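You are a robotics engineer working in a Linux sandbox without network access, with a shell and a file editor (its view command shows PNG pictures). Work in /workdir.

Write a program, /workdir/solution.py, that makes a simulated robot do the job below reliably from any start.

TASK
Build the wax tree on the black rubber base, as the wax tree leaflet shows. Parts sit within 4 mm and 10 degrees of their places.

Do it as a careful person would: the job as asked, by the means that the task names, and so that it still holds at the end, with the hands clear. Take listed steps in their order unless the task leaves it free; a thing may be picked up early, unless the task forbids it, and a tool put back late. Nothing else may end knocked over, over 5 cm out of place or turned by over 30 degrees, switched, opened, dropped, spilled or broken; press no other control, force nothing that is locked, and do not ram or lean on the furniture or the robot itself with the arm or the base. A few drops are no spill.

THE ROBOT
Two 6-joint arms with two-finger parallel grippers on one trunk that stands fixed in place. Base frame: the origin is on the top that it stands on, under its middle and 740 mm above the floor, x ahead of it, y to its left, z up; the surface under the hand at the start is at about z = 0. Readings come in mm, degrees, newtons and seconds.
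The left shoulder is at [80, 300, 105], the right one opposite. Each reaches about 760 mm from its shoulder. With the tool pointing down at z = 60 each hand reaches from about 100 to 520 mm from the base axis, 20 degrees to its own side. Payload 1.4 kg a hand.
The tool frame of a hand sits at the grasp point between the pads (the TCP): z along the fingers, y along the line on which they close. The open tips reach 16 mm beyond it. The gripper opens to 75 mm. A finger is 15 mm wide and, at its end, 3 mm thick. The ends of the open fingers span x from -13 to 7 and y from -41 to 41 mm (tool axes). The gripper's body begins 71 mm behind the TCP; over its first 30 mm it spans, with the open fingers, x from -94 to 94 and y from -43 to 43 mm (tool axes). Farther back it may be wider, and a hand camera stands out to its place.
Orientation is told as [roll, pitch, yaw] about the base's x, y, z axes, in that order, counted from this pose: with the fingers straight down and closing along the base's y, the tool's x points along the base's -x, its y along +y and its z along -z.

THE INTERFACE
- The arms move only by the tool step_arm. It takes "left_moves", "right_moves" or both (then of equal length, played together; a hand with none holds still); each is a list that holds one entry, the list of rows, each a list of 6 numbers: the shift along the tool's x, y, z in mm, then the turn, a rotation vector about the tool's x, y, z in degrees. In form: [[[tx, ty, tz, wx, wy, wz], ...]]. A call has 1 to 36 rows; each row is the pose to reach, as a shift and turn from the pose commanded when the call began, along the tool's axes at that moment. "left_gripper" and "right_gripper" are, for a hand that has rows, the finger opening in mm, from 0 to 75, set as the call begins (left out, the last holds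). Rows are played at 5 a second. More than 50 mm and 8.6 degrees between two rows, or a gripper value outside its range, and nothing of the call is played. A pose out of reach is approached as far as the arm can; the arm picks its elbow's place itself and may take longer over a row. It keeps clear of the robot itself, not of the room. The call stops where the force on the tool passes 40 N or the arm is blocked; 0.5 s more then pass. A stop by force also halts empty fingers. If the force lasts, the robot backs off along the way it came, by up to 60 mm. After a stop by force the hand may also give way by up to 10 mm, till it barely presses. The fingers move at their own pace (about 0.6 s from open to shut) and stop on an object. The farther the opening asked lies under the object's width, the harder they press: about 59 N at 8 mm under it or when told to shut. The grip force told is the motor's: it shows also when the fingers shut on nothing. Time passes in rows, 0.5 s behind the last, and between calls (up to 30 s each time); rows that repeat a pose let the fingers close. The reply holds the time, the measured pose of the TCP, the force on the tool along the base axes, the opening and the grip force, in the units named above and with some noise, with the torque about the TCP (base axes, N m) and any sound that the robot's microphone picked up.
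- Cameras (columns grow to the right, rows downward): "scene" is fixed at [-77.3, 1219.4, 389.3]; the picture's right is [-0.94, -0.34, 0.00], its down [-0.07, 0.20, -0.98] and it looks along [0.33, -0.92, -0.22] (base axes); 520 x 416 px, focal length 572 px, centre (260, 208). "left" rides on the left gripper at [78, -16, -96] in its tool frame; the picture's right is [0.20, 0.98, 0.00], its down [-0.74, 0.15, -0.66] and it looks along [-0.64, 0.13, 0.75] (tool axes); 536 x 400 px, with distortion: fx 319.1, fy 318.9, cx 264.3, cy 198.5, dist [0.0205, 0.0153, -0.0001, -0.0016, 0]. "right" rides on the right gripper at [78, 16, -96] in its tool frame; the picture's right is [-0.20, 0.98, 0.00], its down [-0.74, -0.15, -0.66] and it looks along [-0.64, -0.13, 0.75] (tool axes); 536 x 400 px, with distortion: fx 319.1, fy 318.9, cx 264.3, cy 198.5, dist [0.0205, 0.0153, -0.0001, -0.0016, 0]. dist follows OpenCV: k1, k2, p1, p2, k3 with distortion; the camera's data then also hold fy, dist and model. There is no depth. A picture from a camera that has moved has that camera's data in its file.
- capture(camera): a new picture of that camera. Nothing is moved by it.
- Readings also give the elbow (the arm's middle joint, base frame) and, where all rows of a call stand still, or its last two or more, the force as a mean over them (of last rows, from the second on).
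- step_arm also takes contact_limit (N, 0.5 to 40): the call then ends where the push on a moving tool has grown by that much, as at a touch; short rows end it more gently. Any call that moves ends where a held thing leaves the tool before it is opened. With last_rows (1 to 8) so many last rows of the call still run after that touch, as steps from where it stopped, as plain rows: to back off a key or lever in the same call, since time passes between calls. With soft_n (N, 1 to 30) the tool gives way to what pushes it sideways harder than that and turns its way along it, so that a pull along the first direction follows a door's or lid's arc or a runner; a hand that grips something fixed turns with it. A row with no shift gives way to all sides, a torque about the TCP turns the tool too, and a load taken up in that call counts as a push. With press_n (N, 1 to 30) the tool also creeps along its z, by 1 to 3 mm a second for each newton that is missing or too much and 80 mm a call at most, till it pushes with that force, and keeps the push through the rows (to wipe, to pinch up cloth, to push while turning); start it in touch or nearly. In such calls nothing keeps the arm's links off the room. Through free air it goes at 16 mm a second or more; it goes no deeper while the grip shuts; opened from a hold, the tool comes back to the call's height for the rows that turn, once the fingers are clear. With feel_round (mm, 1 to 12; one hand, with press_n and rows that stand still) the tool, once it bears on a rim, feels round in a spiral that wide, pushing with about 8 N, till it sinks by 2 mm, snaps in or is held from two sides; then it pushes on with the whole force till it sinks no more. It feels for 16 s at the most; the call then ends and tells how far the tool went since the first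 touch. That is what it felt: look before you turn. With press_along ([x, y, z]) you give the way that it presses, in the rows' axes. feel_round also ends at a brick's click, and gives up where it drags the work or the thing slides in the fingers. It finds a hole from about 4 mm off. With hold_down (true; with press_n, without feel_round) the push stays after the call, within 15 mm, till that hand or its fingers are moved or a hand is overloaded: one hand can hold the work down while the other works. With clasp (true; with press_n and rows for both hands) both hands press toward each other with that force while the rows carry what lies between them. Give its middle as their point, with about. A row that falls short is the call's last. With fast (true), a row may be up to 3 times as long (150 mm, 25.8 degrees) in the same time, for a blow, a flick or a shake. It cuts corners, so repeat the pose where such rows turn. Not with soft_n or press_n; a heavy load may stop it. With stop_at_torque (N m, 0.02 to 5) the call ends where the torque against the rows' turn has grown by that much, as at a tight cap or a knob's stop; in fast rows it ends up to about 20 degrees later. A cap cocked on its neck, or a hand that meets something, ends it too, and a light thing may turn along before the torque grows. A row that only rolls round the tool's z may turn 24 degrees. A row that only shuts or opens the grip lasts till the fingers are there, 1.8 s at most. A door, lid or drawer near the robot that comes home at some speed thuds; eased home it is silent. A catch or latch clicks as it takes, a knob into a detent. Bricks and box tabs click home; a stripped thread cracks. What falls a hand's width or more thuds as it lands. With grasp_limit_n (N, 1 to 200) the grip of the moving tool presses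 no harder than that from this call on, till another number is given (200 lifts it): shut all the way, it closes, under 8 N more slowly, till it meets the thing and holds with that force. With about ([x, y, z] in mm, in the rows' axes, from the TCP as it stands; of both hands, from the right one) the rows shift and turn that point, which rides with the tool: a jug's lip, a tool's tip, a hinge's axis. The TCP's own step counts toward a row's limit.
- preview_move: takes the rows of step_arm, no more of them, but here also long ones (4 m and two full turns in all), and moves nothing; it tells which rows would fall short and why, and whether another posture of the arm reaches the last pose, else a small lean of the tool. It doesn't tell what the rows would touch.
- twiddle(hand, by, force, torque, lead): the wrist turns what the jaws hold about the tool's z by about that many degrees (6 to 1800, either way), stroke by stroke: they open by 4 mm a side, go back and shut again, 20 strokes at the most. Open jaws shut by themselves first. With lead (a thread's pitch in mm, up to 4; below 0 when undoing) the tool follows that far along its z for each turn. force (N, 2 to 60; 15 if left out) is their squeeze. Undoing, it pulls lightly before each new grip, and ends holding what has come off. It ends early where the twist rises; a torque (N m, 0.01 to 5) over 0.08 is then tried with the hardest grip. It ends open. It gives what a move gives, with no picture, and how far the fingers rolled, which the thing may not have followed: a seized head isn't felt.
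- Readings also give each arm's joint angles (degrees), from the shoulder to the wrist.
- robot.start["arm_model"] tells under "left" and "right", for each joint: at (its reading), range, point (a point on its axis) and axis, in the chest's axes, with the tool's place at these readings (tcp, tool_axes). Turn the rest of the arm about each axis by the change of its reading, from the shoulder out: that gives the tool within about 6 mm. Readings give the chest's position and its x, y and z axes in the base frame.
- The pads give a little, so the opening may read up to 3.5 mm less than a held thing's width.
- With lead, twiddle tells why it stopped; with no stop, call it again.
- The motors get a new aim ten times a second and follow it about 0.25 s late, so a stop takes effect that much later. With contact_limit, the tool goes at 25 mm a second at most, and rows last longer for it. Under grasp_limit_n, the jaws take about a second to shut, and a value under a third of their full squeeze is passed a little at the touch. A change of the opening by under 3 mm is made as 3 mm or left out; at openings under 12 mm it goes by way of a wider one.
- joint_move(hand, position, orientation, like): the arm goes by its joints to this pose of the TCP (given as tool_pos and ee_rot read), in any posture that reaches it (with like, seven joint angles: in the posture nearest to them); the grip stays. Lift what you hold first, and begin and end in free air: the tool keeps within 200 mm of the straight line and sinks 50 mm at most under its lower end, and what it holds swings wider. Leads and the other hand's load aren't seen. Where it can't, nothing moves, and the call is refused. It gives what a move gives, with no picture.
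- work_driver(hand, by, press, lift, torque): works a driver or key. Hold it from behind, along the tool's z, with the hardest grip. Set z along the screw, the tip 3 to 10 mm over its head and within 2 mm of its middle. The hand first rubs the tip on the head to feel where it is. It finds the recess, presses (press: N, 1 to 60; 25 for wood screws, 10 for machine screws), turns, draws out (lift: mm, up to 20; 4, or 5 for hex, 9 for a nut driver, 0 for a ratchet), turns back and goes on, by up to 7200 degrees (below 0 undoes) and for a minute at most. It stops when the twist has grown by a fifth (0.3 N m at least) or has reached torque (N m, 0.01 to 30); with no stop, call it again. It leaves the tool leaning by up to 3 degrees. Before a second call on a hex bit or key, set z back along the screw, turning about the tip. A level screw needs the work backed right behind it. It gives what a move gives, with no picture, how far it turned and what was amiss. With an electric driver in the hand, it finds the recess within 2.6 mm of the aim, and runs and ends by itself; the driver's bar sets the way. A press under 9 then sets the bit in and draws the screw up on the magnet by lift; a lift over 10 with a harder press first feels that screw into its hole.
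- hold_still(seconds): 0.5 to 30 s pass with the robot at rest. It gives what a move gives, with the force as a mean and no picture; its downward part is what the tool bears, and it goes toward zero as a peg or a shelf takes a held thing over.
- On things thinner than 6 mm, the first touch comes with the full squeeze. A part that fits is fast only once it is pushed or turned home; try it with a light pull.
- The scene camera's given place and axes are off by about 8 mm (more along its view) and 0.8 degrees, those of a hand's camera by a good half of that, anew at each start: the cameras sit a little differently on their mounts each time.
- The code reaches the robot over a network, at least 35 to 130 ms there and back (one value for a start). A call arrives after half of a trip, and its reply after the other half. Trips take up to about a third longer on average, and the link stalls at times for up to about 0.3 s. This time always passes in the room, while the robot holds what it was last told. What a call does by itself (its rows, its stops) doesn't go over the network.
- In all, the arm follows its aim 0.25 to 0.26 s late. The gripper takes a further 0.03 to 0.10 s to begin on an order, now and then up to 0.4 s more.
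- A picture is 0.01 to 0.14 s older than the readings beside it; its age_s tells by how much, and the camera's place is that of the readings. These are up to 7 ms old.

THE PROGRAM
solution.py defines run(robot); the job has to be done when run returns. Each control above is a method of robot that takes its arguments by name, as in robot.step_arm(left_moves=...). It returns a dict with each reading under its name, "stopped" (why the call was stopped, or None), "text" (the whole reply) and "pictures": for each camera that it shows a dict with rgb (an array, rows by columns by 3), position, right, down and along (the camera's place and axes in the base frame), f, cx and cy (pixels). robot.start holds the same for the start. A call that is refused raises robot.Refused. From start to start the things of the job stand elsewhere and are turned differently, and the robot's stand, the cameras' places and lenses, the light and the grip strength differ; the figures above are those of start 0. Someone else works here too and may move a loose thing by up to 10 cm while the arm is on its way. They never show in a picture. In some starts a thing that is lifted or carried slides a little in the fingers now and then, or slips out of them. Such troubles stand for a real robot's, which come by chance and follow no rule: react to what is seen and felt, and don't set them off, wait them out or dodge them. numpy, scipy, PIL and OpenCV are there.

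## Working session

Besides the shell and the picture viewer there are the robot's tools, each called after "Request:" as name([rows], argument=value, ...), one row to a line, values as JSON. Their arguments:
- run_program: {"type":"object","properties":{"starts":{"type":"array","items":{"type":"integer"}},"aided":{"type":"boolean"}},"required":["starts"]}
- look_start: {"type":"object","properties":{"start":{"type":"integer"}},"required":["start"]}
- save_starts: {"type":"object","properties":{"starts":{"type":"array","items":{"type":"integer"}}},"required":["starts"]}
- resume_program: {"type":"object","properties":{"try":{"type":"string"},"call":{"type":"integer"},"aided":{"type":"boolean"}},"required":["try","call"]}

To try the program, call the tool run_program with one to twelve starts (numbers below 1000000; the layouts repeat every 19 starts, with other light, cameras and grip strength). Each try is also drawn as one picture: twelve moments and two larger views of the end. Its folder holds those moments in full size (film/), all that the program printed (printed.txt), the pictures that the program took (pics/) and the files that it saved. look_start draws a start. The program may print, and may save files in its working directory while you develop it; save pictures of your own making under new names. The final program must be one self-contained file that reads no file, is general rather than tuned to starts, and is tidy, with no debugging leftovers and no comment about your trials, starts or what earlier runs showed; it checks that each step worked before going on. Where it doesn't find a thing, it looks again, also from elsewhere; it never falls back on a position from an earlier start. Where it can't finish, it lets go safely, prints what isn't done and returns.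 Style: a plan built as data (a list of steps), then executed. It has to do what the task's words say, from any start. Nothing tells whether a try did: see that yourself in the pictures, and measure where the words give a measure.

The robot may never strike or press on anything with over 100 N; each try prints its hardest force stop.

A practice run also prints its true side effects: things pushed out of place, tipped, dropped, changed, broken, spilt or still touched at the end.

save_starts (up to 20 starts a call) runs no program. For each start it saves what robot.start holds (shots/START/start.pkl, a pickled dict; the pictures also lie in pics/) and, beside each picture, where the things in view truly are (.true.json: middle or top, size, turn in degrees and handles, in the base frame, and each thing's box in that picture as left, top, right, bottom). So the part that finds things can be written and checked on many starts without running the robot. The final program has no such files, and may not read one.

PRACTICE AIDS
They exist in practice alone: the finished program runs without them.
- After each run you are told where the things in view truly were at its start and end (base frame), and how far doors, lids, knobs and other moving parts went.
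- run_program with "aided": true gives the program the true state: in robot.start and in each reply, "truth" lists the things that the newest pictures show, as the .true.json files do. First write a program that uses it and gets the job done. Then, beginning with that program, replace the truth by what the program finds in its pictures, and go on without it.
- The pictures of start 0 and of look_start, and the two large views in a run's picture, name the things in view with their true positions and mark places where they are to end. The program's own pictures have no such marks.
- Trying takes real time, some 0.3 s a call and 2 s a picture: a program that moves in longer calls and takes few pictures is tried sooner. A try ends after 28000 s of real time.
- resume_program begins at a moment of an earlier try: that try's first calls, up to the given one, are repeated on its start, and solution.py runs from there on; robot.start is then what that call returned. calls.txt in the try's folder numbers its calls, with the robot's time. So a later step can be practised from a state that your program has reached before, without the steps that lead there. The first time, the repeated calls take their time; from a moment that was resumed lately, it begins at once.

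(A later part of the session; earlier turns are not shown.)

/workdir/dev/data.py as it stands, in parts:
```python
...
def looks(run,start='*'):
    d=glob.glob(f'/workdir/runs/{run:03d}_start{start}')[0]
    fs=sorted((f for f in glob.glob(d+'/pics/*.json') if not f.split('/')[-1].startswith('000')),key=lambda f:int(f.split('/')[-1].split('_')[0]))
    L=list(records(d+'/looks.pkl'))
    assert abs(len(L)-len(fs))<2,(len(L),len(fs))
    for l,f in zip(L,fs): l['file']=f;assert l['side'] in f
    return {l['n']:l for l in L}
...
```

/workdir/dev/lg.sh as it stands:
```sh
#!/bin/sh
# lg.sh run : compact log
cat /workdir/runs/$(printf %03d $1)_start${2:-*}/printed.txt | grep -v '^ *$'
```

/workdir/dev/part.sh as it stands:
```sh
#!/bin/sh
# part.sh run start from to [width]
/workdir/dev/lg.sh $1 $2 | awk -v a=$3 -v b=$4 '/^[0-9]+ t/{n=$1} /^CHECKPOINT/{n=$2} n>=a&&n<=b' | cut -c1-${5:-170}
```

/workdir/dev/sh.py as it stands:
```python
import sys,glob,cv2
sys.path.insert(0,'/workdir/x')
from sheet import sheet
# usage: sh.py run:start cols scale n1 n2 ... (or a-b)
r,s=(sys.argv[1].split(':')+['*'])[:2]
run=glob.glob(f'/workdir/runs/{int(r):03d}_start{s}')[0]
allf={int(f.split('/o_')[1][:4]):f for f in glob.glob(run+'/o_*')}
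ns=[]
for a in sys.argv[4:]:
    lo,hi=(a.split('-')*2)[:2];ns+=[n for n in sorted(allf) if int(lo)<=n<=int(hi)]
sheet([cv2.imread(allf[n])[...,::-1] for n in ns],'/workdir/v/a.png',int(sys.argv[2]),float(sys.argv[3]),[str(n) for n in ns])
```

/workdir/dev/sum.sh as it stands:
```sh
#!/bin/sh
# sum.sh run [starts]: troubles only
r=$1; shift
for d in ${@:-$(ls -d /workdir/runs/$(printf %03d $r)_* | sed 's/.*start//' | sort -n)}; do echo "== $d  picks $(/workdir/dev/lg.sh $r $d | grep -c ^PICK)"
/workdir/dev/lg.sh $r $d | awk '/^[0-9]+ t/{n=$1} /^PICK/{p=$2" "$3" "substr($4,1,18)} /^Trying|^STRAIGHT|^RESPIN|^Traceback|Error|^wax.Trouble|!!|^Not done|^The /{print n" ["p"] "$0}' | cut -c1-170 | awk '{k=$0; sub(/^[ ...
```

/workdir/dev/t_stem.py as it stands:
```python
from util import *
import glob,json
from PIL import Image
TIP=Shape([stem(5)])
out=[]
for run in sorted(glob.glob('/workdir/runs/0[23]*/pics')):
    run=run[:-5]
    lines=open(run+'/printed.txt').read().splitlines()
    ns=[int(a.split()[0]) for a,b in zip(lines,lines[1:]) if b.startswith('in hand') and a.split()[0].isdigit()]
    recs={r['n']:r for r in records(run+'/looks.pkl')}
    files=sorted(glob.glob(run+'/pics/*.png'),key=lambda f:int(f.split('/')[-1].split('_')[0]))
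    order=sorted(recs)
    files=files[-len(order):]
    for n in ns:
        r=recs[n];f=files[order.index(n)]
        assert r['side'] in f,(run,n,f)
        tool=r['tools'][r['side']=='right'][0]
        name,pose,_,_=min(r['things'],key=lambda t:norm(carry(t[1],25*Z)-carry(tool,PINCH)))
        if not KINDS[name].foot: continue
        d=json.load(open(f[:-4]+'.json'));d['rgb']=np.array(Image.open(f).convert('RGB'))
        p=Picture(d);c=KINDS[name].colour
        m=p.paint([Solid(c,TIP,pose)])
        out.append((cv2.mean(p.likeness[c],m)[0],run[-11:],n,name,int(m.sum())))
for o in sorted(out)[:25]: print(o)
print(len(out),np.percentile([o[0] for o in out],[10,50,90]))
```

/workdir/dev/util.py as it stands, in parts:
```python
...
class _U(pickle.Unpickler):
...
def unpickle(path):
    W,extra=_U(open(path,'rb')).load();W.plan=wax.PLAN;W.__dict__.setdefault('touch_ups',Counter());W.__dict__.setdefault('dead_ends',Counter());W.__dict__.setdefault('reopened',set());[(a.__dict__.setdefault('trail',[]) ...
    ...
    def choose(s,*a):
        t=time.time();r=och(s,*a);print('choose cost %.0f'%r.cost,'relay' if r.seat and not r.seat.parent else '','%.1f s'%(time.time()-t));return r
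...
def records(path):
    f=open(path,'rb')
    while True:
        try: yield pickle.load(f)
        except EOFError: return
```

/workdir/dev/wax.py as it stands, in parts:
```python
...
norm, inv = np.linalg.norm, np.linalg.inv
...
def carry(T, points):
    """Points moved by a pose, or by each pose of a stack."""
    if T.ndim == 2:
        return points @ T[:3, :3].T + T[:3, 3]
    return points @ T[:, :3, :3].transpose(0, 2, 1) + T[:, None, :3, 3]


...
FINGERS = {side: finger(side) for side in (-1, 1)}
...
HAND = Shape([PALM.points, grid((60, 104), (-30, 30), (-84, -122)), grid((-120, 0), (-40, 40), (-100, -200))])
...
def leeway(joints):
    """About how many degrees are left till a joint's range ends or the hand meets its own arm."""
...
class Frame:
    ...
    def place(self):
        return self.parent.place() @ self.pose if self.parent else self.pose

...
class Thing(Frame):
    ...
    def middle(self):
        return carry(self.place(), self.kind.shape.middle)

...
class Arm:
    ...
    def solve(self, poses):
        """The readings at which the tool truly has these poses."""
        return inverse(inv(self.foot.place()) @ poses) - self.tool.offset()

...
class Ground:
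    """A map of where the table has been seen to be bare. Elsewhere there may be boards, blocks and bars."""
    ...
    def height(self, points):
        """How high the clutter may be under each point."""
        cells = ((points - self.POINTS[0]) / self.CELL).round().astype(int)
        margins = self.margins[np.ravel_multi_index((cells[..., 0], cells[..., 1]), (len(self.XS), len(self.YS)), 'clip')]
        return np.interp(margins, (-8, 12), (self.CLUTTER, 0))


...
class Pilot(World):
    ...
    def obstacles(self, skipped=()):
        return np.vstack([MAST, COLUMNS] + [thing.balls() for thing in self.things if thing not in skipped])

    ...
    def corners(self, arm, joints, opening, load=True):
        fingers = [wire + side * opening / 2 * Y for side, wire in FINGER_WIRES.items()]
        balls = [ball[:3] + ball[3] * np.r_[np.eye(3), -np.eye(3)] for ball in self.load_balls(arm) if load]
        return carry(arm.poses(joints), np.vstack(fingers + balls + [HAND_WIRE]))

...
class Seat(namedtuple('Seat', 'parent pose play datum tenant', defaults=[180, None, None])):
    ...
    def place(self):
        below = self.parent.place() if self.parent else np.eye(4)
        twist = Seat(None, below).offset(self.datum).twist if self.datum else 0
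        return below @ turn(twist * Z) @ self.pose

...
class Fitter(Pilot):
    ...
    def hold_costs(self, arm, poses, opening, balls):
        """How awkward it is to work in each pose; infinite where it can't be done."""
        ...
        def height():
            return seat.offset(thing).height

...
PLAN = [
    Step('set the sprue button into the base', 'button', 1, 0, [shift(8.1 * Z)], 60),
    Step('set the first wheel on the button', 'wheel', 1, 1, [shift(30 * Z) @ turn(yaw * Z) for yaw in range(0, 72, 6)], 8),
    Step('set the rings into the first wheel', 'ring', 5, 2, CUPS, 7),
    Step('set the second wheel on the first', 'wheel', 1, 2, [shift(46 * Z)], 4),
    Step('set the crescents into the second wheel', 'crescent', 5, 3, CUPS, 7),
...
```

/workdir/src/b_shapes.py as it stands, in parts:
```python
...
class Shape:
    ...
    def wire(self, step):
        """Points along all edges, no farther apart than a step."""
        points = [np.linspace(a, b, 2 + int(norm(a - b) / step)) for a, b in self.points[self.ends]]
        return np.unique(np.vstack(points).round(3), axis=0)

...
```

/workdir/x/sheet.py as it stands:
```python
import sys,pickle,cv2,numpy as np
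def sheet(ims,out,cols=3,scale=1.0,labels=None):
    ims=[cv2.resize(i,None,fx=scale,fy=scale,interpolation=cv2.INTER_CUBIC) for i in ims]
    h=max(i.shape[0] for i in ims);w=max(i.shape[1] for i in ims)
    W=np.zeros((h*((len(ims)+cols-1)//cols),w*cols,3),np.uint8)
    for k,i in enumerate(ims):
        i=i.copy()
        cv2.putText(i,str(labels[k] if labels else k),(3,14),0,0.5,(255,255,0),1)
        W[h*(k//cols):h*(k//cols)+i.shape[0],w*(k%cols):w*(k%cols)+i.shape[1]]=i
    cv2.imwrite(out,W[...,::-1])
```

```bash
cd /workdir && sed -i "s/    run=run\[:-5\]/    run=run[:-5]\n    if '028' in run or '027' in run: continue/" dev/t_stem.py && OMP_NUM_THREADS=1 python3 dev/t_stem.py; cat dev/data.py | head -40
```

```text
(0.0, '030_start46', 205, 'ring', 109)
(0.0, '030_start50', 440, 'ring', 148)
(0.0, '030_start50', 480, 'ring', 148)
(0.018131254447831046, '030_start50', 692, 'crescent', 126)
(0.4208594399392605, '030_start49', 572, 'crescent', 125)
(0.6243050706161316, '030_start47', 503, 'ring', 86)
(0.639927918653566, '030_start50', 163, 'ring', 111)
(0.6433003560756334, '029_start41', 198, 'ring', 160)
(0.6522313221768641, '030_start49', 644, 'crescent', 136)
(0.6572177058775668, '029_start43', 264, 'ring', 135)
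(0.6578886184689341, '030_start46', 363, 'ring', 98)
(0.6585971277821809, '029_start36', 231, 'ring', 125)
(0.6594687084494918, '029_start44', 850, 'drop', 135)
(0.6608781547123221, '030_start48', 232, 'ring', 119)
(0.6635249620303512, '029_start34', 286, 'ring', 124)
(0.6636437475051087, '029_start37', 234, 'ring', 133)
(0.6687654881427685, '030_start46', 998, 'drop', 120)
(0.6705780370949624, '030_start46', 333, 'ring', 111)
(0.6732255646055696, '029_start44', 890, 'drop', 141)
(0.6808295771088593, '029_start45', 230, 'ring', 131)
(0.6862778318158927, '030_start53', 290, 'ring', 126)
(0.688291281248842, '030_start47', 1391, 'drop', 140)
(0.6890759560668183, '029_start37', 270, 'ring', 133)
(0.6928478638045222, '030_start50', 1215, 'drop', 139)
(0.6933606496453285, '029_start34', 407, 'crescent', 100)
304 [0.71 0.87 0.97]
from util import *
import json,glob
from PIL import Image
def looks(run,start='*'):
    d=glob.glob(f'/workdir/runs/{run:03d}_start{start}')[0]
    fs=sorted((f for f in glob.glob(d+'/pics/*.json') if not f.split('/')[-1].startswith('000')),key=lambda f:int(f.split('/')[-1].split('_')[0]))
    L=list(records(d+'/looks.pkl'))
    assert abs(len(L)-len(fs))<2,(len(L),len(fs))
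    for l,f in zip(L,fs): l['file']=f;assert l['side'] in f
    return {l['n']:l for l in L}
def picture(l):
    d=json.load(open(l['file']));d['rgb']=np.array(Image.open(l['file'][:-4]+'png').convert('RGB'));return Picture(d)
def scene(l):
    """(name,solid,others,seen,misses)"""
    hands=[Solid('black',sh,T@shift(s*o/2*Y)) for T,o in l['tools'] for s,sh in FINGERS.items()]+[Solid('black',PALM,T) for T,o in l['tools']]
    def inview(s):
        m=carry(s.pose,s.shape.middle);return (np.abs(m[:2])<m[2]*np.array([.83,.62])+1.3*s.shape.radius).all()
    S=[(n,Solid(KINDS[n].colour,KINDS[n].shape,T),a,b) for n,T,a,b in l['things']];S=[s for s in S if inview(s[1])];hands=list(filter(inview,hands))
    for n,s,a,b in S:
        o=hands+[x[1] for x in S if x[1] is not s];P=l['cam']@s.pose
        if KINDS[n].foot and P[2,3]<14 and lean(P)<30: o.append(Solid('wood',BOARD,inv(l['cam'])@shift(P[:3,3]*[1,1,0])))
        yield n,s,o,a,b
def crop(p,s,o,size=480,mask=True):
    P,N=p.contour(s,o);px,n,_=p.project(s.pose,P,N);off,f=p.edges(s.colour,px,n,2)
    u=p.pixels(carry(s.pose,s.shape.points));w=int((u.max(0)-u.min(0)).max())+14;c=((u.max(0)+u.min(0)-w)/2).astype(int);K=size/w
    im=cv2.resize(cv2.warpAffine(255*(p.rgb/255).clip(0,1)**.8,np.c_[np.eye(2),-c],(w,w)).astype(np.uint8),(size,size),interpolation=cv2.INTER_LINEAR)
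    m=cv2.resize(cv2.warpAffine(p.masks[s.colour],np.c_[np.eye(2),-c],(w,w)),(size,size))>.5
    if mask: im[cv2.morphologyEx(m.astype(np.uint8),cv2.MORPH_GRADIENT,np.ones((2,2)))>0]=255
    for u,d,e,ok in zip(px,n,off,f):
        a=((u-c+.5)*K).astype(int);b=((u+d*e-c+.5)*K).astype(int)
        cv2.line(im,a,b,(255,255,0));cv2.circle(im,b,2,((0,255,255) if abs(e)<1 else (255,255,0)) if ok else (255,0,255),-1)
    return im
if __name__=='__main__':
    r=sys.argv[1].split(':');L=looks(int(r[0]),*r[1:]);ims=[];lab=[]
    for a in sys.argv[2:]:
        n,name,*m=a.split(':');l=L[int(n)];p=picture(l)
        for nm,s,o,seen,mis in sorted(scene(l),key=lambda x:norm(x[1].pose[:3,3])):
            if nm.startswith(name) and (not m or mis) and len(p.contour(s,o)[0]): ims.append(crop(p,s,o));lab.append(a);break
    sheet(ims,'../v/a.png',4,1,lab)
```

```bash
cd /workdir && sh dev/sum.sh 30 47 | grep -v -E 'joints allow|stops so far'; sh dev/lg.sh 30 47 | grep -E '^(PICK|choose|in hand)' | head -32 | cut -c1-150
```

```text
== 47  picks 39
94 [74 left button(298.8,196.6] Trying again: the left hand does not come to rest at its goal.
   x2
182 [165 left button(301.9,194.3] Trying again: the button is not where it should be.
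223 [213 left button(173.8,126.9] Trying again: the button sits badly in the hand.
238 [234 left button(305.6,184.6]    !! 239 step_arm {'stopped': 'stopped in row 5 (left hand): the force on the tool passed its limit at 40 N (the readings are from afte
238 [234 left button(305.6,184.6] Trying again: the left arm was stopped: stopped in row 5 (left hand): the force on the tool passed its limit at 40 N (the readings are f
247 [243 left button(305.8,184.6]    !! 248 step_arm {'stopped': 'stopped in row 5 (left hand): the force on the tool passed its limit at 40 N (the readings are from afte
247 [243 left button(305.8,184.6] Trying again: the left arm was stopped: stopped in row 5 (left hand): the force on the tool passed its limit at 40 N (the readings are f
481 [465 left ring(364.7,59.1,5.]    !! DROP 482 ring [393.09 232.32 121.19]
481 [465 left ring(364.7,59.1,5.] Trying again: dropped on purpose.
750 [705 left ring(273.2,58.7,5.] STRAIGHTEN 750 ring [  0.82  -0.04   7.74 -12.37]
786 [750 left ring(338.2,285.8,4] STRAIGHTENED 786 ring [ 0.22 -0.16  5.46  0.33]
786 [750 left ring(338.2,285.8,4] STRAIGHTEN 786 ring [  0.35  -0.36   2.46 -12.5 ]
802 [786 left ring(319.4,254.6,4] STRAIGHTENED 802 ring [ 1.24 -0.9   6.44 -7.69]
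802 [786 left ring(319.4,254.6,4] Trying again: the left hand does not come to rest at its goal.
856 [805 left wheel(351.0,255.9,] STRAIGHTEN 856 ring [  0.31  -0.27   8.39 -11.94]
889 [856 left ring(374.1,236.3,4] STRAIGHTENED 889 ring [ 0.16 -0.72  0.55 -0.26]
889 [856 left ring(374.1,236.3,4] STRAIGHTEN 889 ring [ 0.11  0.01  7.69 13.46]
916 [889 left ring(343.0,225.8,4] STRAIGHTENED 916 ring [ 0.39 -0.64  0.33 -0.16]
916 [889 left ring(343.0,225.8,4] STRAIGHTEN 916 ring [ 0.74 -0.18  8.07 11.28]
928 [916 left ring(374.8,274.7,4] RESPIN 930 ring [-9.13  9.54 -9.14]
949 [916 left ring(374.8,274.7,4] STRAIGHTENED 949 ring [ 0.14 -0.14  6.84  2.27]
949 [916 left ring(374.8,274.7,4] STRAIGHTEN 949 ring [  0.11  -0.23   5.1  -11.94]
970 [949 left ring(320.1,254.9,4] STRAIGHTENED 970 ring [ 0.55 -0.73  7.02 -1.45]
1569 [1553 left star(193.6,-6.4,0.]    !! DROP 1570 star [279.63  48.59 120.61]
1569 [1553 left star(193.6,-6.4,0.] Trying again: dropped on purpose.
1623 [1580 left star(295.5,55.9,24] The wax tree stands as the leaflet shows it.
TREE bu -0/0 | wh +3/0 | ri -0/0 +0/0 -4/7 +5/0 -3/8 | wh -1/0 | cr -1/0 -2/1 +0/0 -1/0 +0/0 | wh -0/0 | dr +4/3 -2/5 +2/1 -0/6 +0/0 | st +0/0
choose cost 56 relay 4.8 s
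PICK 53 left button(250.8,245.1,9.7 y77 l91.5 e6 m0) width 22.4783179230501 tilt 104
in hand [ 0.5   0.16 -0.02 -0.32 -0.68 -1.71]
choose cost 46  0.2 s
PICK 74 left button(298.8,196.6,8.6 y-62 l91.0 e7 m0) width 19 tilt 51
choose cost 85  0.1 s
PICK 97 left button(302.4,194.1,8.0 y-62 l92.0 e8 m0) width 19 tilt 54
choose cost 54 relay 9.5 s
PICK 165 left button(301.9,194.3,7.9 y-62 l91.1 e8 m0) width 35.237016968739226 tilt 91
choose cost 36 relay 7.6 s
PICK 194 left button(165.8,131.7,9.1 y85 l85.4 e8 m0) width 18.945385094546964 tilt 85
in hand [ 0.42  0.13 -1.35  1.15  1.17  0.54]
choose cost 49  0.1 s
PICK 213 left button(173.8,126.9,8.8 y119 l90.1 e9 m0) width 19 tilt 54
in hand [-2.5   0.56  2.29  0.01  3.8  -0.44]
choose cost 42  0.2 s
PICK 234 left button(305.6,184.6,8.5 y-62 l89.4 e10 m0) width 19 tilt 48
choose cost 83  0.2 s
PICK 243 left button(305.8,184.6,8.5 y-61 l90.2 e10 m0) width 19 tilt 48
choose cost 52 relay 10.7 s
PICK 252 left button(305.8,184.6,8.4 y-61 l90.3 e10 m0) width 35.20176909703349 tilt 90
in hand [  2.16   2.42   0.92   0.47   0.04 -20.13]
choose cost 51  0.3 s
PICK 277 left button(297.5,189.5,7.7 y-58 l92.5 e10 m0) width 19 tilt 54
in hand [ 0.61  0.08  0.03 -1.24 -0.42 -2.35]
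choose cost 3  3.1 s
PICK 322 left wheel(252.7,501.5,0.0 y62 l0.0 e6 m0) width 19 tilt 25
in hand [ 0.12 -0.22  0.05 -0.83 -0.19 -1.05]
choose cost 12  0.2 s
PICK 374 left ring(456.6,59.7,5.1 y90 l0.5 e5 m0) width 6 tilt 30
in hand [-0.58 -0.14 -1.61 -1.09 -1.36  1.14]
choose cost 10  0.1 s
```

```bash
cd /workdir && sh dev/part.sh 30 47 72 122 150 | grep -v -E '^(TREE|CHECK)'; echo ......;  sh dev/part.sh 30 47 212 250 150 | grep -v -E '^(TREE|CHECK)'; python3 dev/sh.py 30:47 3 0.55 78 82 94 219 238 241
```

```text
74 t144.0 look l 0.96/77/26 bu0.96/77/11 cr1.00/29/2 cr1.00/47/1 ri1.00/44/1
choose cost 46  0.2 s
PICK 74 left button(298.8,196.6,8.6 y-62 l91.0 e7 m0) width 19 tilt 51
      glide left [-66.  -7. 136.  57.  38.  85.] err [-0.06 -0.38  0.22  0.28 -0.38 -0.37] [262. 179.  83.] F [ 0.4 -0.2  0.4]
76 t147.8 look l ba0.79/71/2 bu1.00/73/9 cr1.00/34/4 cr0.95/55/1 ri1.00/39/3 ri0.97/39/4 cr0.96/50/1 ri1.00/24/1 cr1.00/40/2
      glide left [-65.  -2. 141.  47.  39.  85.] err [-0.25  0.05 -0.16  0.53 -0.27 -0.04] [265. 177.  51.] F [-0.1 -1.3  0.5]
78 t149.8 look l ba0.87/68/2 bu0.94/89/3 cr1.00/53/1 cr0.89/61/0 ri0.98/42/6 ri1.00/22/2 cr0.96/54/2
      glide left [-65.   3. 144.  39.  39.  85.] err [-0.24  0.01 -0.37  1.85 -0.18 -0.26] [265. 182.  24.] F [-2.   0.   4.2]
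80 t151.4 look l ba0.98/64/1 bu0.82/104/19 cr0.94/70/5 cr1.00/59/2 ri1.00/28/8
      error [ 4.32 -5.85 -3.35 -1.4  -0.8  -0.03]
      nudge [ 0.    1.91 -0.   -2.34  0.67 -1.15] got [-0.37  0.48 -0.29  0.51  0.63 -0.71]
82 t153.1 look l ba0.98/65/1 bu0.85/106/14 cr0.93/74/4 cr0.98/60/2 ri0.92/24/7
      error [ 4.85 -6.44 -4.57 -1.95 -0.72 -0.05]
      nudge [ 0.    2.55  0.   -2.69  0.78 -1.66] got [-0.41  0.53 -0.41  0.99  0.61 -0.67]
84 t154.8 look l ba0.98/65/1 bu0.83/101/17 cr0.92/62/3 cr1.00/65/2 ri0.96/28/5
      error [ 5.95 -8.21 -6.18 -2.77 -0.8  -0.05]
      nudge [ 0.59  2.54 -0.   -3.41  0.   -1.45] got [ 0.03  0.52 -0.63  0.98 -0.09 -0.23]
86 t156.5 look l ba1.00/65/1 bu0.86/103/9 cr0.93/68/2 cr0.98/65/2 ri1.00/20/2
      error [ 6.36 -8.74 -6.83 -3.24 -1.11 -0.12]
      nudge [ 0.64  2.77  0.   -3.74  0.   -2.06] got [-0.04  0.57 -0.59  0.98 -0.13 -0.68]
88 t158.2 look l ba0.98/66/1 bu0.91/96/6 cr0.91/66/2 cr0.97/63/1 ri1.00/19/5
      error [ 7.12 -9.63 -7.34 -3.6  -1.29 -0.3 ]
      nudge [ 0.   -0.    1.74 -4.    0.58  0.55] got [-0.18 -1.09  1.15 -1.58  0.18  0.48]
90 t159.9 look l ba0.98/66/1 bu0.89/103/4 cr0.93/67/2 cr1.00/64/1 ri1.00/24/3
      error [ 6.78 -9.4  -6.62 -2.82 -0.94 -0.2 ]
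      nudge [ 0.66  2.68  0.   -3.73  0.   -1.02] got [ 0.17  0.28 -0.22  0.14 -0.06 -0.18]
92 t161.5 look l ba0.98/65/0 bu0.88/101/9 cr0.91/64/1 cr1.00/62/1 ri1.00/24/1
      error [ 6.88 -9.36 -6.89 -2.95 -1.05 -0.22]
      nudge [ 0.69  2.79  0.   -3.8   0.   -1.26] got [ 0.01  0.42 -0.52  0.78 -0.02 -0.01]
94 t163.2 look l ba1.00/65/1 bu0.89/100/9 cr0.90/67/3 cr1.00/66/2 ri0.95/22/4
Trying again: the left hand does not come to rest at its goal.
      glide left [-66.  -3. 137.  56.  40.  83.] err [-0.02 -0.   -0.22  0.24  0.1   0.41] [266. 177.  73.] F [0.8 0.2 0.8]
96 t165.4 look l ba0.78/77/3 bu0.99/77/3 cr1.00/33/2 cr0.92/51/2 ri0.95/39/4 ri0.97/34/1 cr0.98/50/1 cr0.95/22/2
97 t165.4 look r 
choose cost 85  0.1 s
PICK 97 left button(302.4,194.1,8.0 y-62 l92.0 e8 m0) width 19 tilt 54
      glide left [-64. -16. 142.  48.  37.  87.] err [-0.2  -0.04  0.16  0.01  0.13  0.11] [267. 177.  83.] F [ 0.1 -0.4  0.7]
99 t167.6 look l ba0.71/69/1 bu1.00/66/7 cr1.00/46/6 ri0.97/33/8 ri0.95/41/2 cr1.00/46/1 ri0.98/49/2 cr1.00/45/1 ri1.00/46/0
      glide left [-64. -11. 147.  38.  37.  87.] err [-0.03  0.36  0.25 -0.06  0.29 -0.18] [268. 179.  49.] F [ 0.7 -0.6 -0.9]
101 t169.5 look l ba0.72/68/2 bu0.99/88/7 cr1.00/22/4 cr0.81/52/2 ri0.91/47/6 cr1.00/49/1 ri0.98/47/3 ri1.00/28/1 cr1.00/39/1
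      glide left [-64.  -6. 151.  29.  37.  87.] err [-0.39  0.01  0.13  0.13 -0.26 -0.47] [267. 178.  20.] F [-0.1  0.  -0.7]
103 t171.2 look l ba0.91/56/1 bu0.96/105/8 cr0.95/63/4 cr1.00/58/2 ri0.87/48/6 cr1.00/35/1 ri1.00/17/2
      error [ 2.81 -0.57 -1.17 -0.2  -0.2   0.01]
      nudge [ 0.    1.42 -0.   -1.07  0.97 -0.39] got [-0.26  0.47 -0.2   0.19  0.1  -0.24]
105 t172.9 look l ba0.96/54/1 bu0.94/108/6 cr0.89/64/4 cr1.00/59/1 ri0.90/40/4 cr1.00/32/1 ri1.00/18/3
      error [ 2.72 -0.47 -0.97 -0.36 -0.17 -0.01]
      nudge [ 0.    1.3   0.   -1.06  0.95 -0.62] got [-0.24  0.51 -0.41  0.5   0.21 -0.16]
107 t174.6 look l ba0.96/51/2 bu0.95/106/7 cr0.94/62/3 cr1.00/57/0 ri0.93/41/3 cr1.00/28/2
      error [ 2.75 -0.34 -1.02 -0.69 -0.2  -0.  ]
      nudge [ 0.    1.33 -0.   -1.17  0.98 -1.19] got [-0.17  0.48 -0.33  0.49  0.29 -0.33]
109 t176.4 look l ba0.93/55/1 bu0.97/105/5 cr0.94/64/1 cr1.00/56/0 ri0.89/37/3 cr1.00/30/1
      error [ 2.86 -0.62 -1.28 -1.02 -0.16 -0.03]
      nudge [ 0.    1.44 -0.   -1.33  0.97 -1.58] got [-0.12  0.32 -0.24  0.35  0.23 -0.28]
111 t178.1 look l ba0.95/56/2 bu0.98/107/3 cr0.93/61/2 cr1.00/59/0 ri0.94/36/2 cr1.00/28/2
      error [ 3.01 -0.83 -1.53 -1.25 -0.14 -0.05]
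      nudge [ 0.62  0.8   0.   -1.28  0.   -0.93] got [ 0.29  0.1  -0.01 -0.01 -0.01  0.01]
113 t179.7 look l ba0.96/55/2 bu0.99/109/1 cr0.95/55/3 cr0.98/56/1 ri0.95/37/1 cr1.00/27/2
      error [ 2.95 -0.77 -1.48 -1.24 -0.12 -0.06]
      nudge [ 0.61  0.77 -0.   -1.25  0.   -0.93] got [ 0.03  0.01 -0.   -0.01 -0.   -0.02]
115 t181.4 look l ba0.96/55/2 bu0.95/105/2 cr0.92/60/3 cr1.00/58/0 ri0.89/37/2 cr1.00/27/2
      error [ 2.95 -0.8  -1.46 -1.24 -0.1  -0.06]
      nudge [ 0.61  0.76  0.   -1.25  0.   -0.91] got [0. 0. 0. 0. 0. 0.]
117 t183.1 look l ba0.98/55/1 bu0.95/106/2 cr0.93/61/2 cr0.98/60/0 ri0.92/36/1 cr1.00/27/1
      error [ 2.95 -0.83 -1.46 -1.24 -0.1  -0.06]
      nudge [ 0.61  0.76  0.   -1.25  0.   -0.9 ] got [-0.01 -0.    0.01  0.   -0.   -0.  ]
119 t184.8 look l ba0.98/56/1 bu0.96/108/2 cr0.93/59/3 cr1.00/60/0 ri0.94/36/2 cr1.00/27/2
      error [ 2.96 -0.85 -1.45 -1.24 -0.09 -0.06]
      nudge [ 0.61  0.76  0.   -1.26  0.   -0.89] got [0. 0. 0. 0. 0. 0.]
121 t186.5 look l ba0.98/56/1 bu0.96/108/3 cr0.92/62/3 cr1.00/59/0 ri0.95/38/2 cr1.00/28/2
      error [ 2.99 -0.88 -1.46 -1.24 -0.09 -0.06]
      nudge [ 0.61  0.77  0.   -1.27  0.   -0.88] got [ 0.02  0.    0.   -0.    0.01  0.  ]
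......
213 t297.4 look l bu0.99/78/4 ri0.99/97/3 cr0.98/59/2 ri1.00/49/1 cr1.00/51/4 ri1.00/27/0 cr1.00/43/1 cr1.00/15/1 dr1.00/15/1
choose cost 49  0.1 s
PICK 213 left button(173.8,126.9,8.8 y119 l90.1 e9 m0) width 19 tilt 54
      glide left [-21.  15. 113.  81. -24. -47.] err [ 0.   -0.09 -0.05  0.53  0.17 -0.02] [200. 141.  85.] F [ 0.9 -0.1  0. ]
215 t300.5 look l bu0.99/69/2 ri1.00/32/3 cr1.00/38/1
      glide left [-21.  18. 117.  74. -25. -46.] err [-0.08 -0.06  0.18 -0.69  0.17  0.04] [201. 140.  50.] F [0.1 0.3 0.2]
217 t302.4 look l bu0.99/92/1 cr1.00/44/1
      glide left [-21.  22. 120.  68. -25. -46.] err [-0.21  0.17  0.17 -0.57  0.09  0.03] [200. 140.  21.] F [-0.2  0.1 -0.5]
219 t304.0 look l bu0.93/109/6 cr0.95/19/1
      grip (0,) 17.7 25.7
221 t305.5 look l bu*0.88/79/5 cr1.00/21/1
      glide left [-21.  15. 114.  80. -25. -46.] err [-0.03 -0.08  0.05  0.52  0.06  0.14] [198. 141.  77.] F [ 0.4 -0.4 -0.4]
223 t307.9 look l bu*1.00/83/8 ri1.00/28/1 cr0.98/61/1
in hand [-2.5   0.56  2.29  0.01  3.8  -0.44]
Trying again: the button sits badly in the hand.
      grip (0,) 17.7 25.5
225 t309.0 look l bu*0.99/85/1 ri1.00/26/1 cr0.98/61/2
226 t309.0 look r 
      glide left [-41.  -9. 105.  62.   3.  10.] err [ 0.09  0.14 -0.42 -0.41 -0.03  0.13] [282. 125. 159.] F [ 0.5 -1.9  0.2]
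      glide left [-61. -10. 141.  44.  35.  88.] err [ 0.01 -0.16  0.13  0.01 -0.08 -0.04] [277. 174.  65.] F [ 0.1 -1.  -0.2]
229 t321.3 look l ba0.74/69/1 bu*1.00/84/2 cr1.00/52/6 ri0.96/46/5 cr1.00/53/1 ri0.98/43/3 ri1.00/55/2 cr1.00/50/1
      glide left [-62.  -3. 147.  31.  36.  88.] err [-0.09  0.16 -0.21  0.13 -0.04 -0.26] [280. 172.  23.] F [-1.5 -0.2 -0.3]
      grip (np.float64(21.0),) 20.7 0.0
      grip (np.float64(29.7),) 29.7 0.1
      glide left [-62. -11. 139.  47.  36.  88.] err [ 0.19  0.06 -0.   -0.14  0.01  0.42] [280. 171.  78.] F [ 0.6 -1.   1.1]
234 t328.1 look l ba0.79/73/1 bu0.99/70/1 cr1.00/49/4 cr1.00/45/2 ri0.96/45/5 ri1.00/44/1 cr0.96/47/2 ri1.00/51/1 cr1.00/19/1
choose cost 42  0.2 s
PICK 234 left button(305.6,184.6,8.5 y-62 l89.4 e10 m0) width 19 tilt 48
      glide left [-64.  -9. 138.  48.  41.  84.] err [-0.14  0.16 -0.05  0.12 -0.33 -0.12] [277. 168.  83.] F [1.1 0.1 1.1]
236 t329.9 look l ba0.77/75/3 bu1.00/66/1 cr0.98/55/1 ri1.00/40/5 cr1.00/45/1 ri1.00/55/1 cr1.00/45/1 ri1.00/56/1 cr1.00/36/1
      glide left [-65.  -4. 143.  39.  41.  84.] err [-0.14  0.03 -0.19  0.8  -0.12 -0.47] [277. 170.  51.] F [0.6 0.9 0. ]
238 t331.8 look l ba0.79/71/3 bu1.00/91/1 cr0.85/59/3 ri0.93/14/4 ri1.00/47/4 cr1.00/56/2 ri0.96/49/1 cr0.98/49/1
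   !! 239 step_arm {'stopped': 'stopped in row 5 (left hand): the force on the tool passed its limit at 40 N (the readings are from after the stop); t
   !! 239 ["left joints allow a turn about the tool's z of: [30.0, -220.0]", 'stops so far: 1, the hardest at 40 N', 'stopped in row 5 (left hand): th
   !! 240 joint_move {'stops so far': '1, the hardest at 40 N'}
      glide left [-65.   2. 147.  30.  41.  84.] err [-0.05 -0.47 -0.78  3.59  0.17 -0.39] [276. 174.  26.] F [-2.  -0.7  4.4]
Trying again: the left arm was stopped: stopped in row 5 (left hand): the force on the tool passed its limit at 40 N (the readings are from after the 
   !! 241 step_arm {'stops so far': '1, the hardest at 40 N'}
   !! 241 ["left joints allow a turn about the tool's z of: [30.0, -220.0]", 'stops so far: 1, the hardest at 40 N']
      glide left [-65.  -6. 140.  47.  41.  84.] err [ 0.34  0.1  -0.1  -0.29 -0.03  0.39] [277. 174.  71.] F [ 0.1 -1.6  0.2]
242 t336.4 look l ba0.79/78/1 bu0.99/80/4 cr0.91/44/3 ri1.00/49/4 cr1.00/46/1 ri1.00/57/0 cr0.98/45/1 ri1.00/28/0 cr0.96/24/1
243 t336.4 look r 
choose cost 83  0.2 s
PICK 243 left button(305.8,184.6,8.5 y-61 l90.2 e10 m0) width 19 tilt 48
   !! 244 step_arm {'stops so far': '1, the hardest at 40 N'}
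      glide left [-65.  -8. 139.  48.  41.  84.] err [ 0.2   0.26 -0.37 -0.1   0.01  0.13] [279. 168.  84.] F [ 0.7 -1.4  0. ]
245 t338.4 look l ba0.79/77/2 bu1.00/66/0 cr1.00/43/3 ri0.96/45/5 cr0.96/52/1 ri1.00/53/1 cr1.00/45/1 ri1.00/61/0 cr1.00/41/1 ri1.00/23/2
   !! 246 step_arm {'stops so far': '1, the hardest at 40 N'}
      glide left [-65.  -4. 143.  39.  41.  84.] err [ 0.18  0.11 -0.26  0.38  0.07 -0.16] [279. 171.  51.] F [ 0.2 -1.4 -0.4]
247 t340.4 look l ba0.82/72/1 bu0.99/89/3 cr0.83/58/3 ri0.98/48/4 cr0.98/60/1 ri1.00/50/0 cr0.98/50/2
   !! 248 step_arm {'stopped': 'stopped in row 5 (left hand): the force on the tool passed its limit at 40 N (the readings are from after the stop); t
   !! 249 joint_move {'stops so far': '2, the hardest at 40 N'}
      glide left [-65.   2. 147.  30.  41.  84.] err [-0.11 -0.57 -0.99  3.39 -0.1  -0.12] [277. 173.  26.] F [-0.8 -0.6  2.6]
Trying again: the left arm was stopped: stopped in row 5 (left hand): the force on the tool passed its limit at 40 N (the readings are from after the 
   !! 250 step_arm {'stops so far': '2, the hardest at 40 N'}
      glide left [-65.  -6. 140.  46.  41.  84.] err [ 0.25  0.05 -0.01 -0.09  0.01  0.41] [277. 173.  71.] F [-0.4  0.7  0. ]
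```

View /workdir/v/a.png

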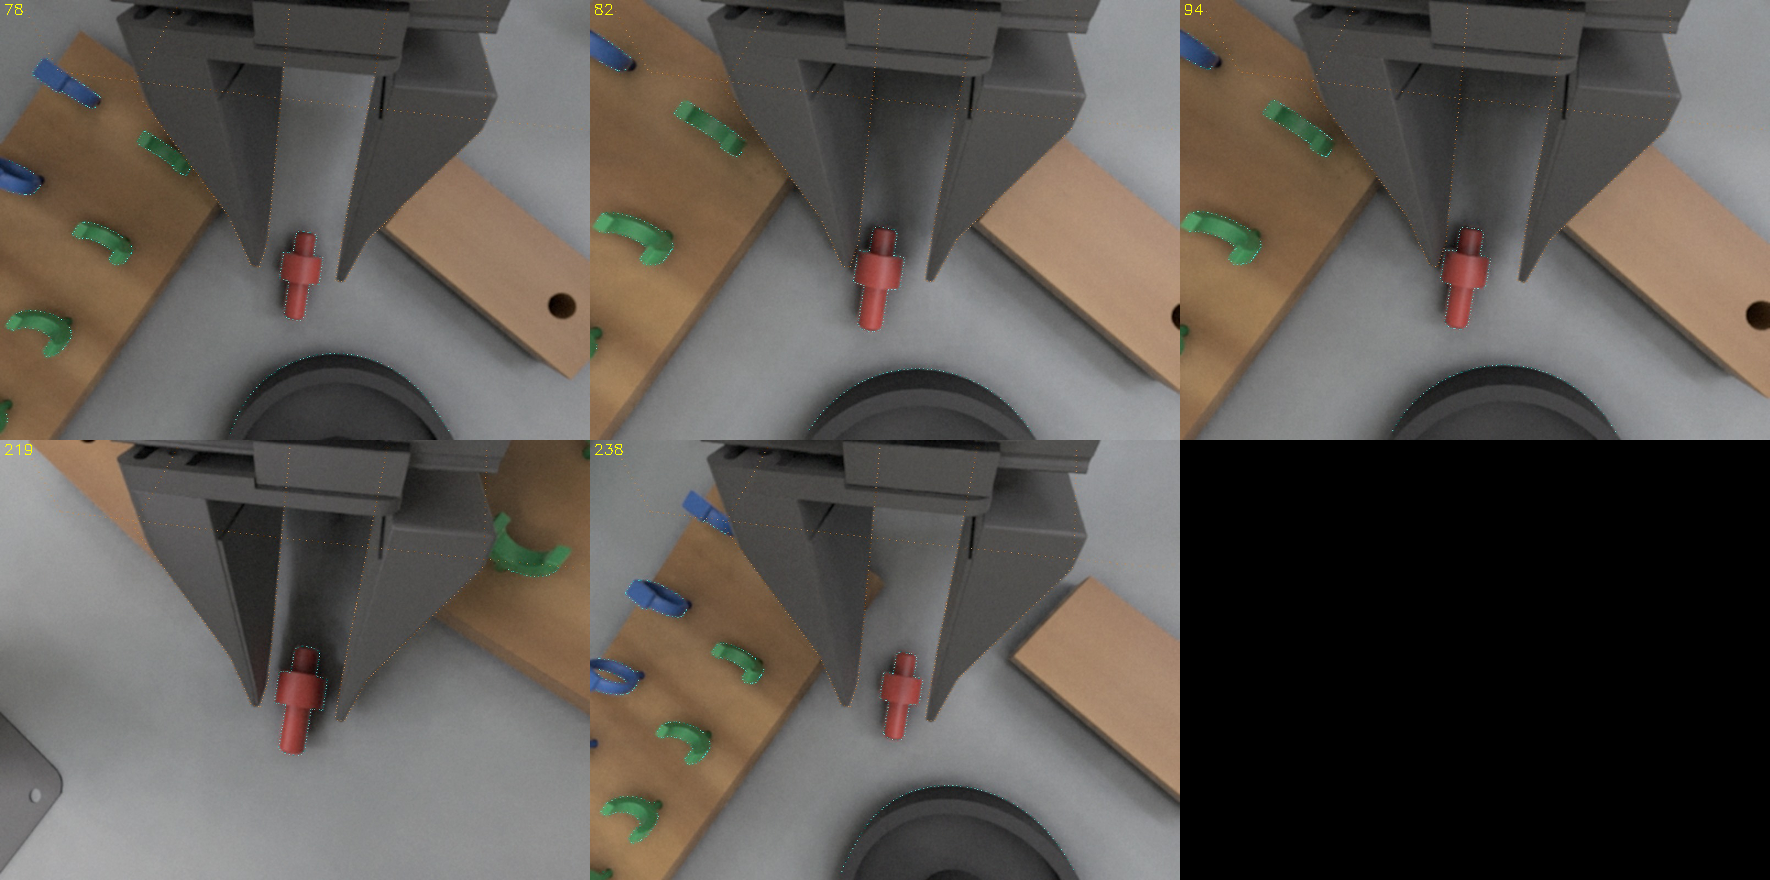

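```bash
cd /workdir && ls runs/030_start47/ck_* | head -40 | tr '\n' ' '; cat > dev/t6.py <<'E'
from util import *
import glob
for ck in 74,97,213,234,277:
    W,_=unpickle(f'/workdir/runs/030_start47/ck_{ck}.pkl')
    t=W.choose(PLAN[0]);a=t.arm
    for nm,P in ('pick',t.thing.place()@t.grasp),('put',t.seat.place()@t.grasp):
        j=a.solve(P)[None];c=W.corners(a,j,31,False)[0];s=W.ground.height(c)-c[:,2]
        fine=carry(P,np.vstack([HAND.wire(10)]+[sh.wire(8)+sd*15.5*Y for sd,sh in FINGERS.items()]));s2=W.ground.height(fine)-fine[:,2]
        print(ck,nm,'cost %.0f'%t.cost,W.hold_costs(a,P[None],31,W.obstacles([t.thing])),'lee %.0f'%leeway(j[0]),'body %.1f'%carry(P,HAND.points)[:,2].min(),'scrape %.1f'%s.max(),c[s.argmax()],carry(inv(P),c[s.argmax()]).round(),'fine %.1f'%s2.max(),carry(inv(P),fine[s2.argmax()]).round(),'yz %.2f'%P[2,1])
    if ck==234:
        im=(np.clip(W.ground.height(Ground.POINTS),0,18)*14).astype(np.uint8).reshape(len(Ground.XS),-1);im=cv2.cvtColor(cv2.resize(im,None,fx=6,fy=6,interpolation=0),cv2.COLOR_GRAY2BGR)
        P=t.thing.place()@t.grasp;fine=carry(P,np.vstack([HAND.wire(5)]+[sh.wire(5)+sd*15.5*Y for sd,sh in FINGERS.items()]))
        for p in fine[fine[:,2]<20]: cv2.circle(im,(int((p[1]+520)*1.5),int(p[0]*1.5)),2,(0,0,255),-1)
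        for th in W.things: p=th.middle();cv2.circle(im,(int((p[1]+520)*1.5),int(p[0]*1.5)),4,(0,200,0),-1)
        cv2.imwrite('/workdir/v/a.png',im[::-1,::-1][:, :1400])
E
OMP_NUM_THREADS=1 python3 dev/t6.py; cat dev/lost.py dev/t1.py; python3 - <<'E'
import sys;sys.path.insert(0,'/workdir/dev')
from util import *
for l in records('/workdir/runs/030_start47/looks.pkl'):
    if l['n'] in(76,236): print([(t['name'],t.get('centre'),t.get('size'),t.get('turn_deg',t.get('turn'))) for t in l['truth'] if 'board' in t['name'] or 'block' in t['name'] or 'button' in t['name']])
E
```

```text
runs/030_start47/ck_1019.pkl runs/030_start47/ck_1059.pkl runs/030_start47/ck_1119.pkl runs/030_start47/ck_1164.pkl runs/030_start47/ck_1217.pkl runs/030_start47/ck_1272.pkl runs/030_start47/ck_1334.pkl runs/030_start47/ck_1372.pkl runs/030_start47/ck_1421.pkl runs/030_start47/ck_1472.pkl runs/030_start47/ck_1511.pkl runs/030_start47/ck_1553.pkl runs/030_start47/ck_1580.pkl runs/030_start47/ck_1623.pkl runs/030_start47/ck_165.pkl runs/030_start47/ck_186.pkl runs/030_start47/ck_194.pkl runs/030_start47/ck_213.pkl runs/030_start47/ck_226.pkl runs/030_start47/ck_234.pkl runs/030_start47/ck_243.pkl runs/030_start47/ck_252.pkl runs/030_start47/ck_277.pkl runs/030_start47/ck_322.pkl runs/030_start47/ck_374.pkl runs/030_start47/ck_420.pkl runs/030_start47/ck_465.pkl runs/030_start47/ck_490.pkl runs/030_start47/ck_511.pkl runs/030_start47/ck_53.pkl runs/030_start47/ck_664.pkl runs/030_start47/ck_705.pkl runs/030_start47/ck_74.pkl runs/030_start47/ck_750.pkl runs/030_start47/ck_786.pkl runs/030_start47/ck_805.pkl runs/030_start47/ck_856.pkl runs/030_start47/ck_889.pkl runs/030_start47/ck_916.pkl runs/030_start47/ck_949.pkl 74 pick cost 46 [19.67] lee 28 body 6.9 scrape -1.9 [278.47 165.97   1.93] [-6.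 19. 15.] fine -1.9 [-6. 19. 15.] yz -0.07
74 put cost 46 [10.98] lee 27 body 17.0 scrape 0.9 [211.24 212.92  17.09] [104.  30. -84.] fine 0.9 [104.  30. -84.] yz 0.00
97 pick cost 85 [18.47] lee 21 body 8.4 scrape -0.6 [265.64 195.04   0.63] [ -6. -19.  15.] fine -0.6 [ -6. -19.  15.] yz 0.11
97 put cost 85 [16.78] lee 32 body 10.0 scrape -6.4 [261.77 141.87   9.98] [104. -30. -84.] fine -6.4 [104. -30. -84.] yz 0.00
213 pick cost 49 [12.57] lee 21 body 15.4 scrape -2.5 [204.94 123.71   2.54] [ -6. -19.  15.] fine -2.5 [ -6. -19.  15.] yz 0.08
213 put cost 49 [27.94] lee 31 body 3.3 scrape -3.3 [223.78 189.2    3.28] [104.  30. -84.] fine -0.1 [ 104.  -30. -103.] yz -0.00
234 pick cost 42 [22.59] lee 26 body 4.5 scrape -2.4 [263.41 135.27   9.55] [-30.  23. -12.] fine 7.5 [-35.  25. -17.] yz 0.07
234 put cost 42 [13.21] lee 34 body 17.8 scrape -14.2 [260.62 141.77  17.84] [104. -30. -84.] fine -14.2 [104. -30. -84.] yz -0.00
277 pick cost 51 [18.34] lee 26 body 8.3 scrape -0.2 [260.63 189.55   0.23] [ -6. -19.  15.] fine -0.2 [ -6. -19.  15.] yz 0.07
277 put cost 51 [16.62] lee 32 body 10.1 scrape -10.1 [224.03 188.95  10.14] [104.  30. -84.] fine -7.0 [ 104.  -30. -103.] yz -0.00
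# lost.py run start: parts that lie over, by the truth
from util import *
seen={}
for l in records(f'/workdir/runs/{int(sys.argv[1]):03d}_start{sys.argv[2]}/looks.pkl'):
    for t in l['truth'] or []:
        if t['name'].startswith('wax') and t['tilt']>25:
            seen.setdefault((t['name'],tuple(t['centre']),t['tilt'],t['yaw']),[]).append(l['n'])
for k,v in seen.items(): print(k,len(v),v[:12],v[-1])
from util import *
for path in sys.argv[1:]:
    W,_=unpickle('/workdir/runs/025_start%s/ck_%s.pkl'%tuple(path.split(':')))
    st=[s for s in PLAN if len(W.sitting(s))<s.count][0]
    t=time.time();r=W.choose(st)
    print(path,[desc(x) for x in W.supply(st)],'->',round(r.cost),r.arm and r.arm.side,r.thing and desc(r.thing),r.width,r.seat and (r.seat.parent and r.seat.parent.name,r.seat.place()[:3,3]),'%.1f s'%(time.time()-t))
[('wax sprue button', [282.0, 186.0, 9.0], [19.0, 19.0, 41.0], None)]
[('wax sprue button', [286.0, 176.0, 9.0], [19.0, 19.0, 41.0], None)]
```

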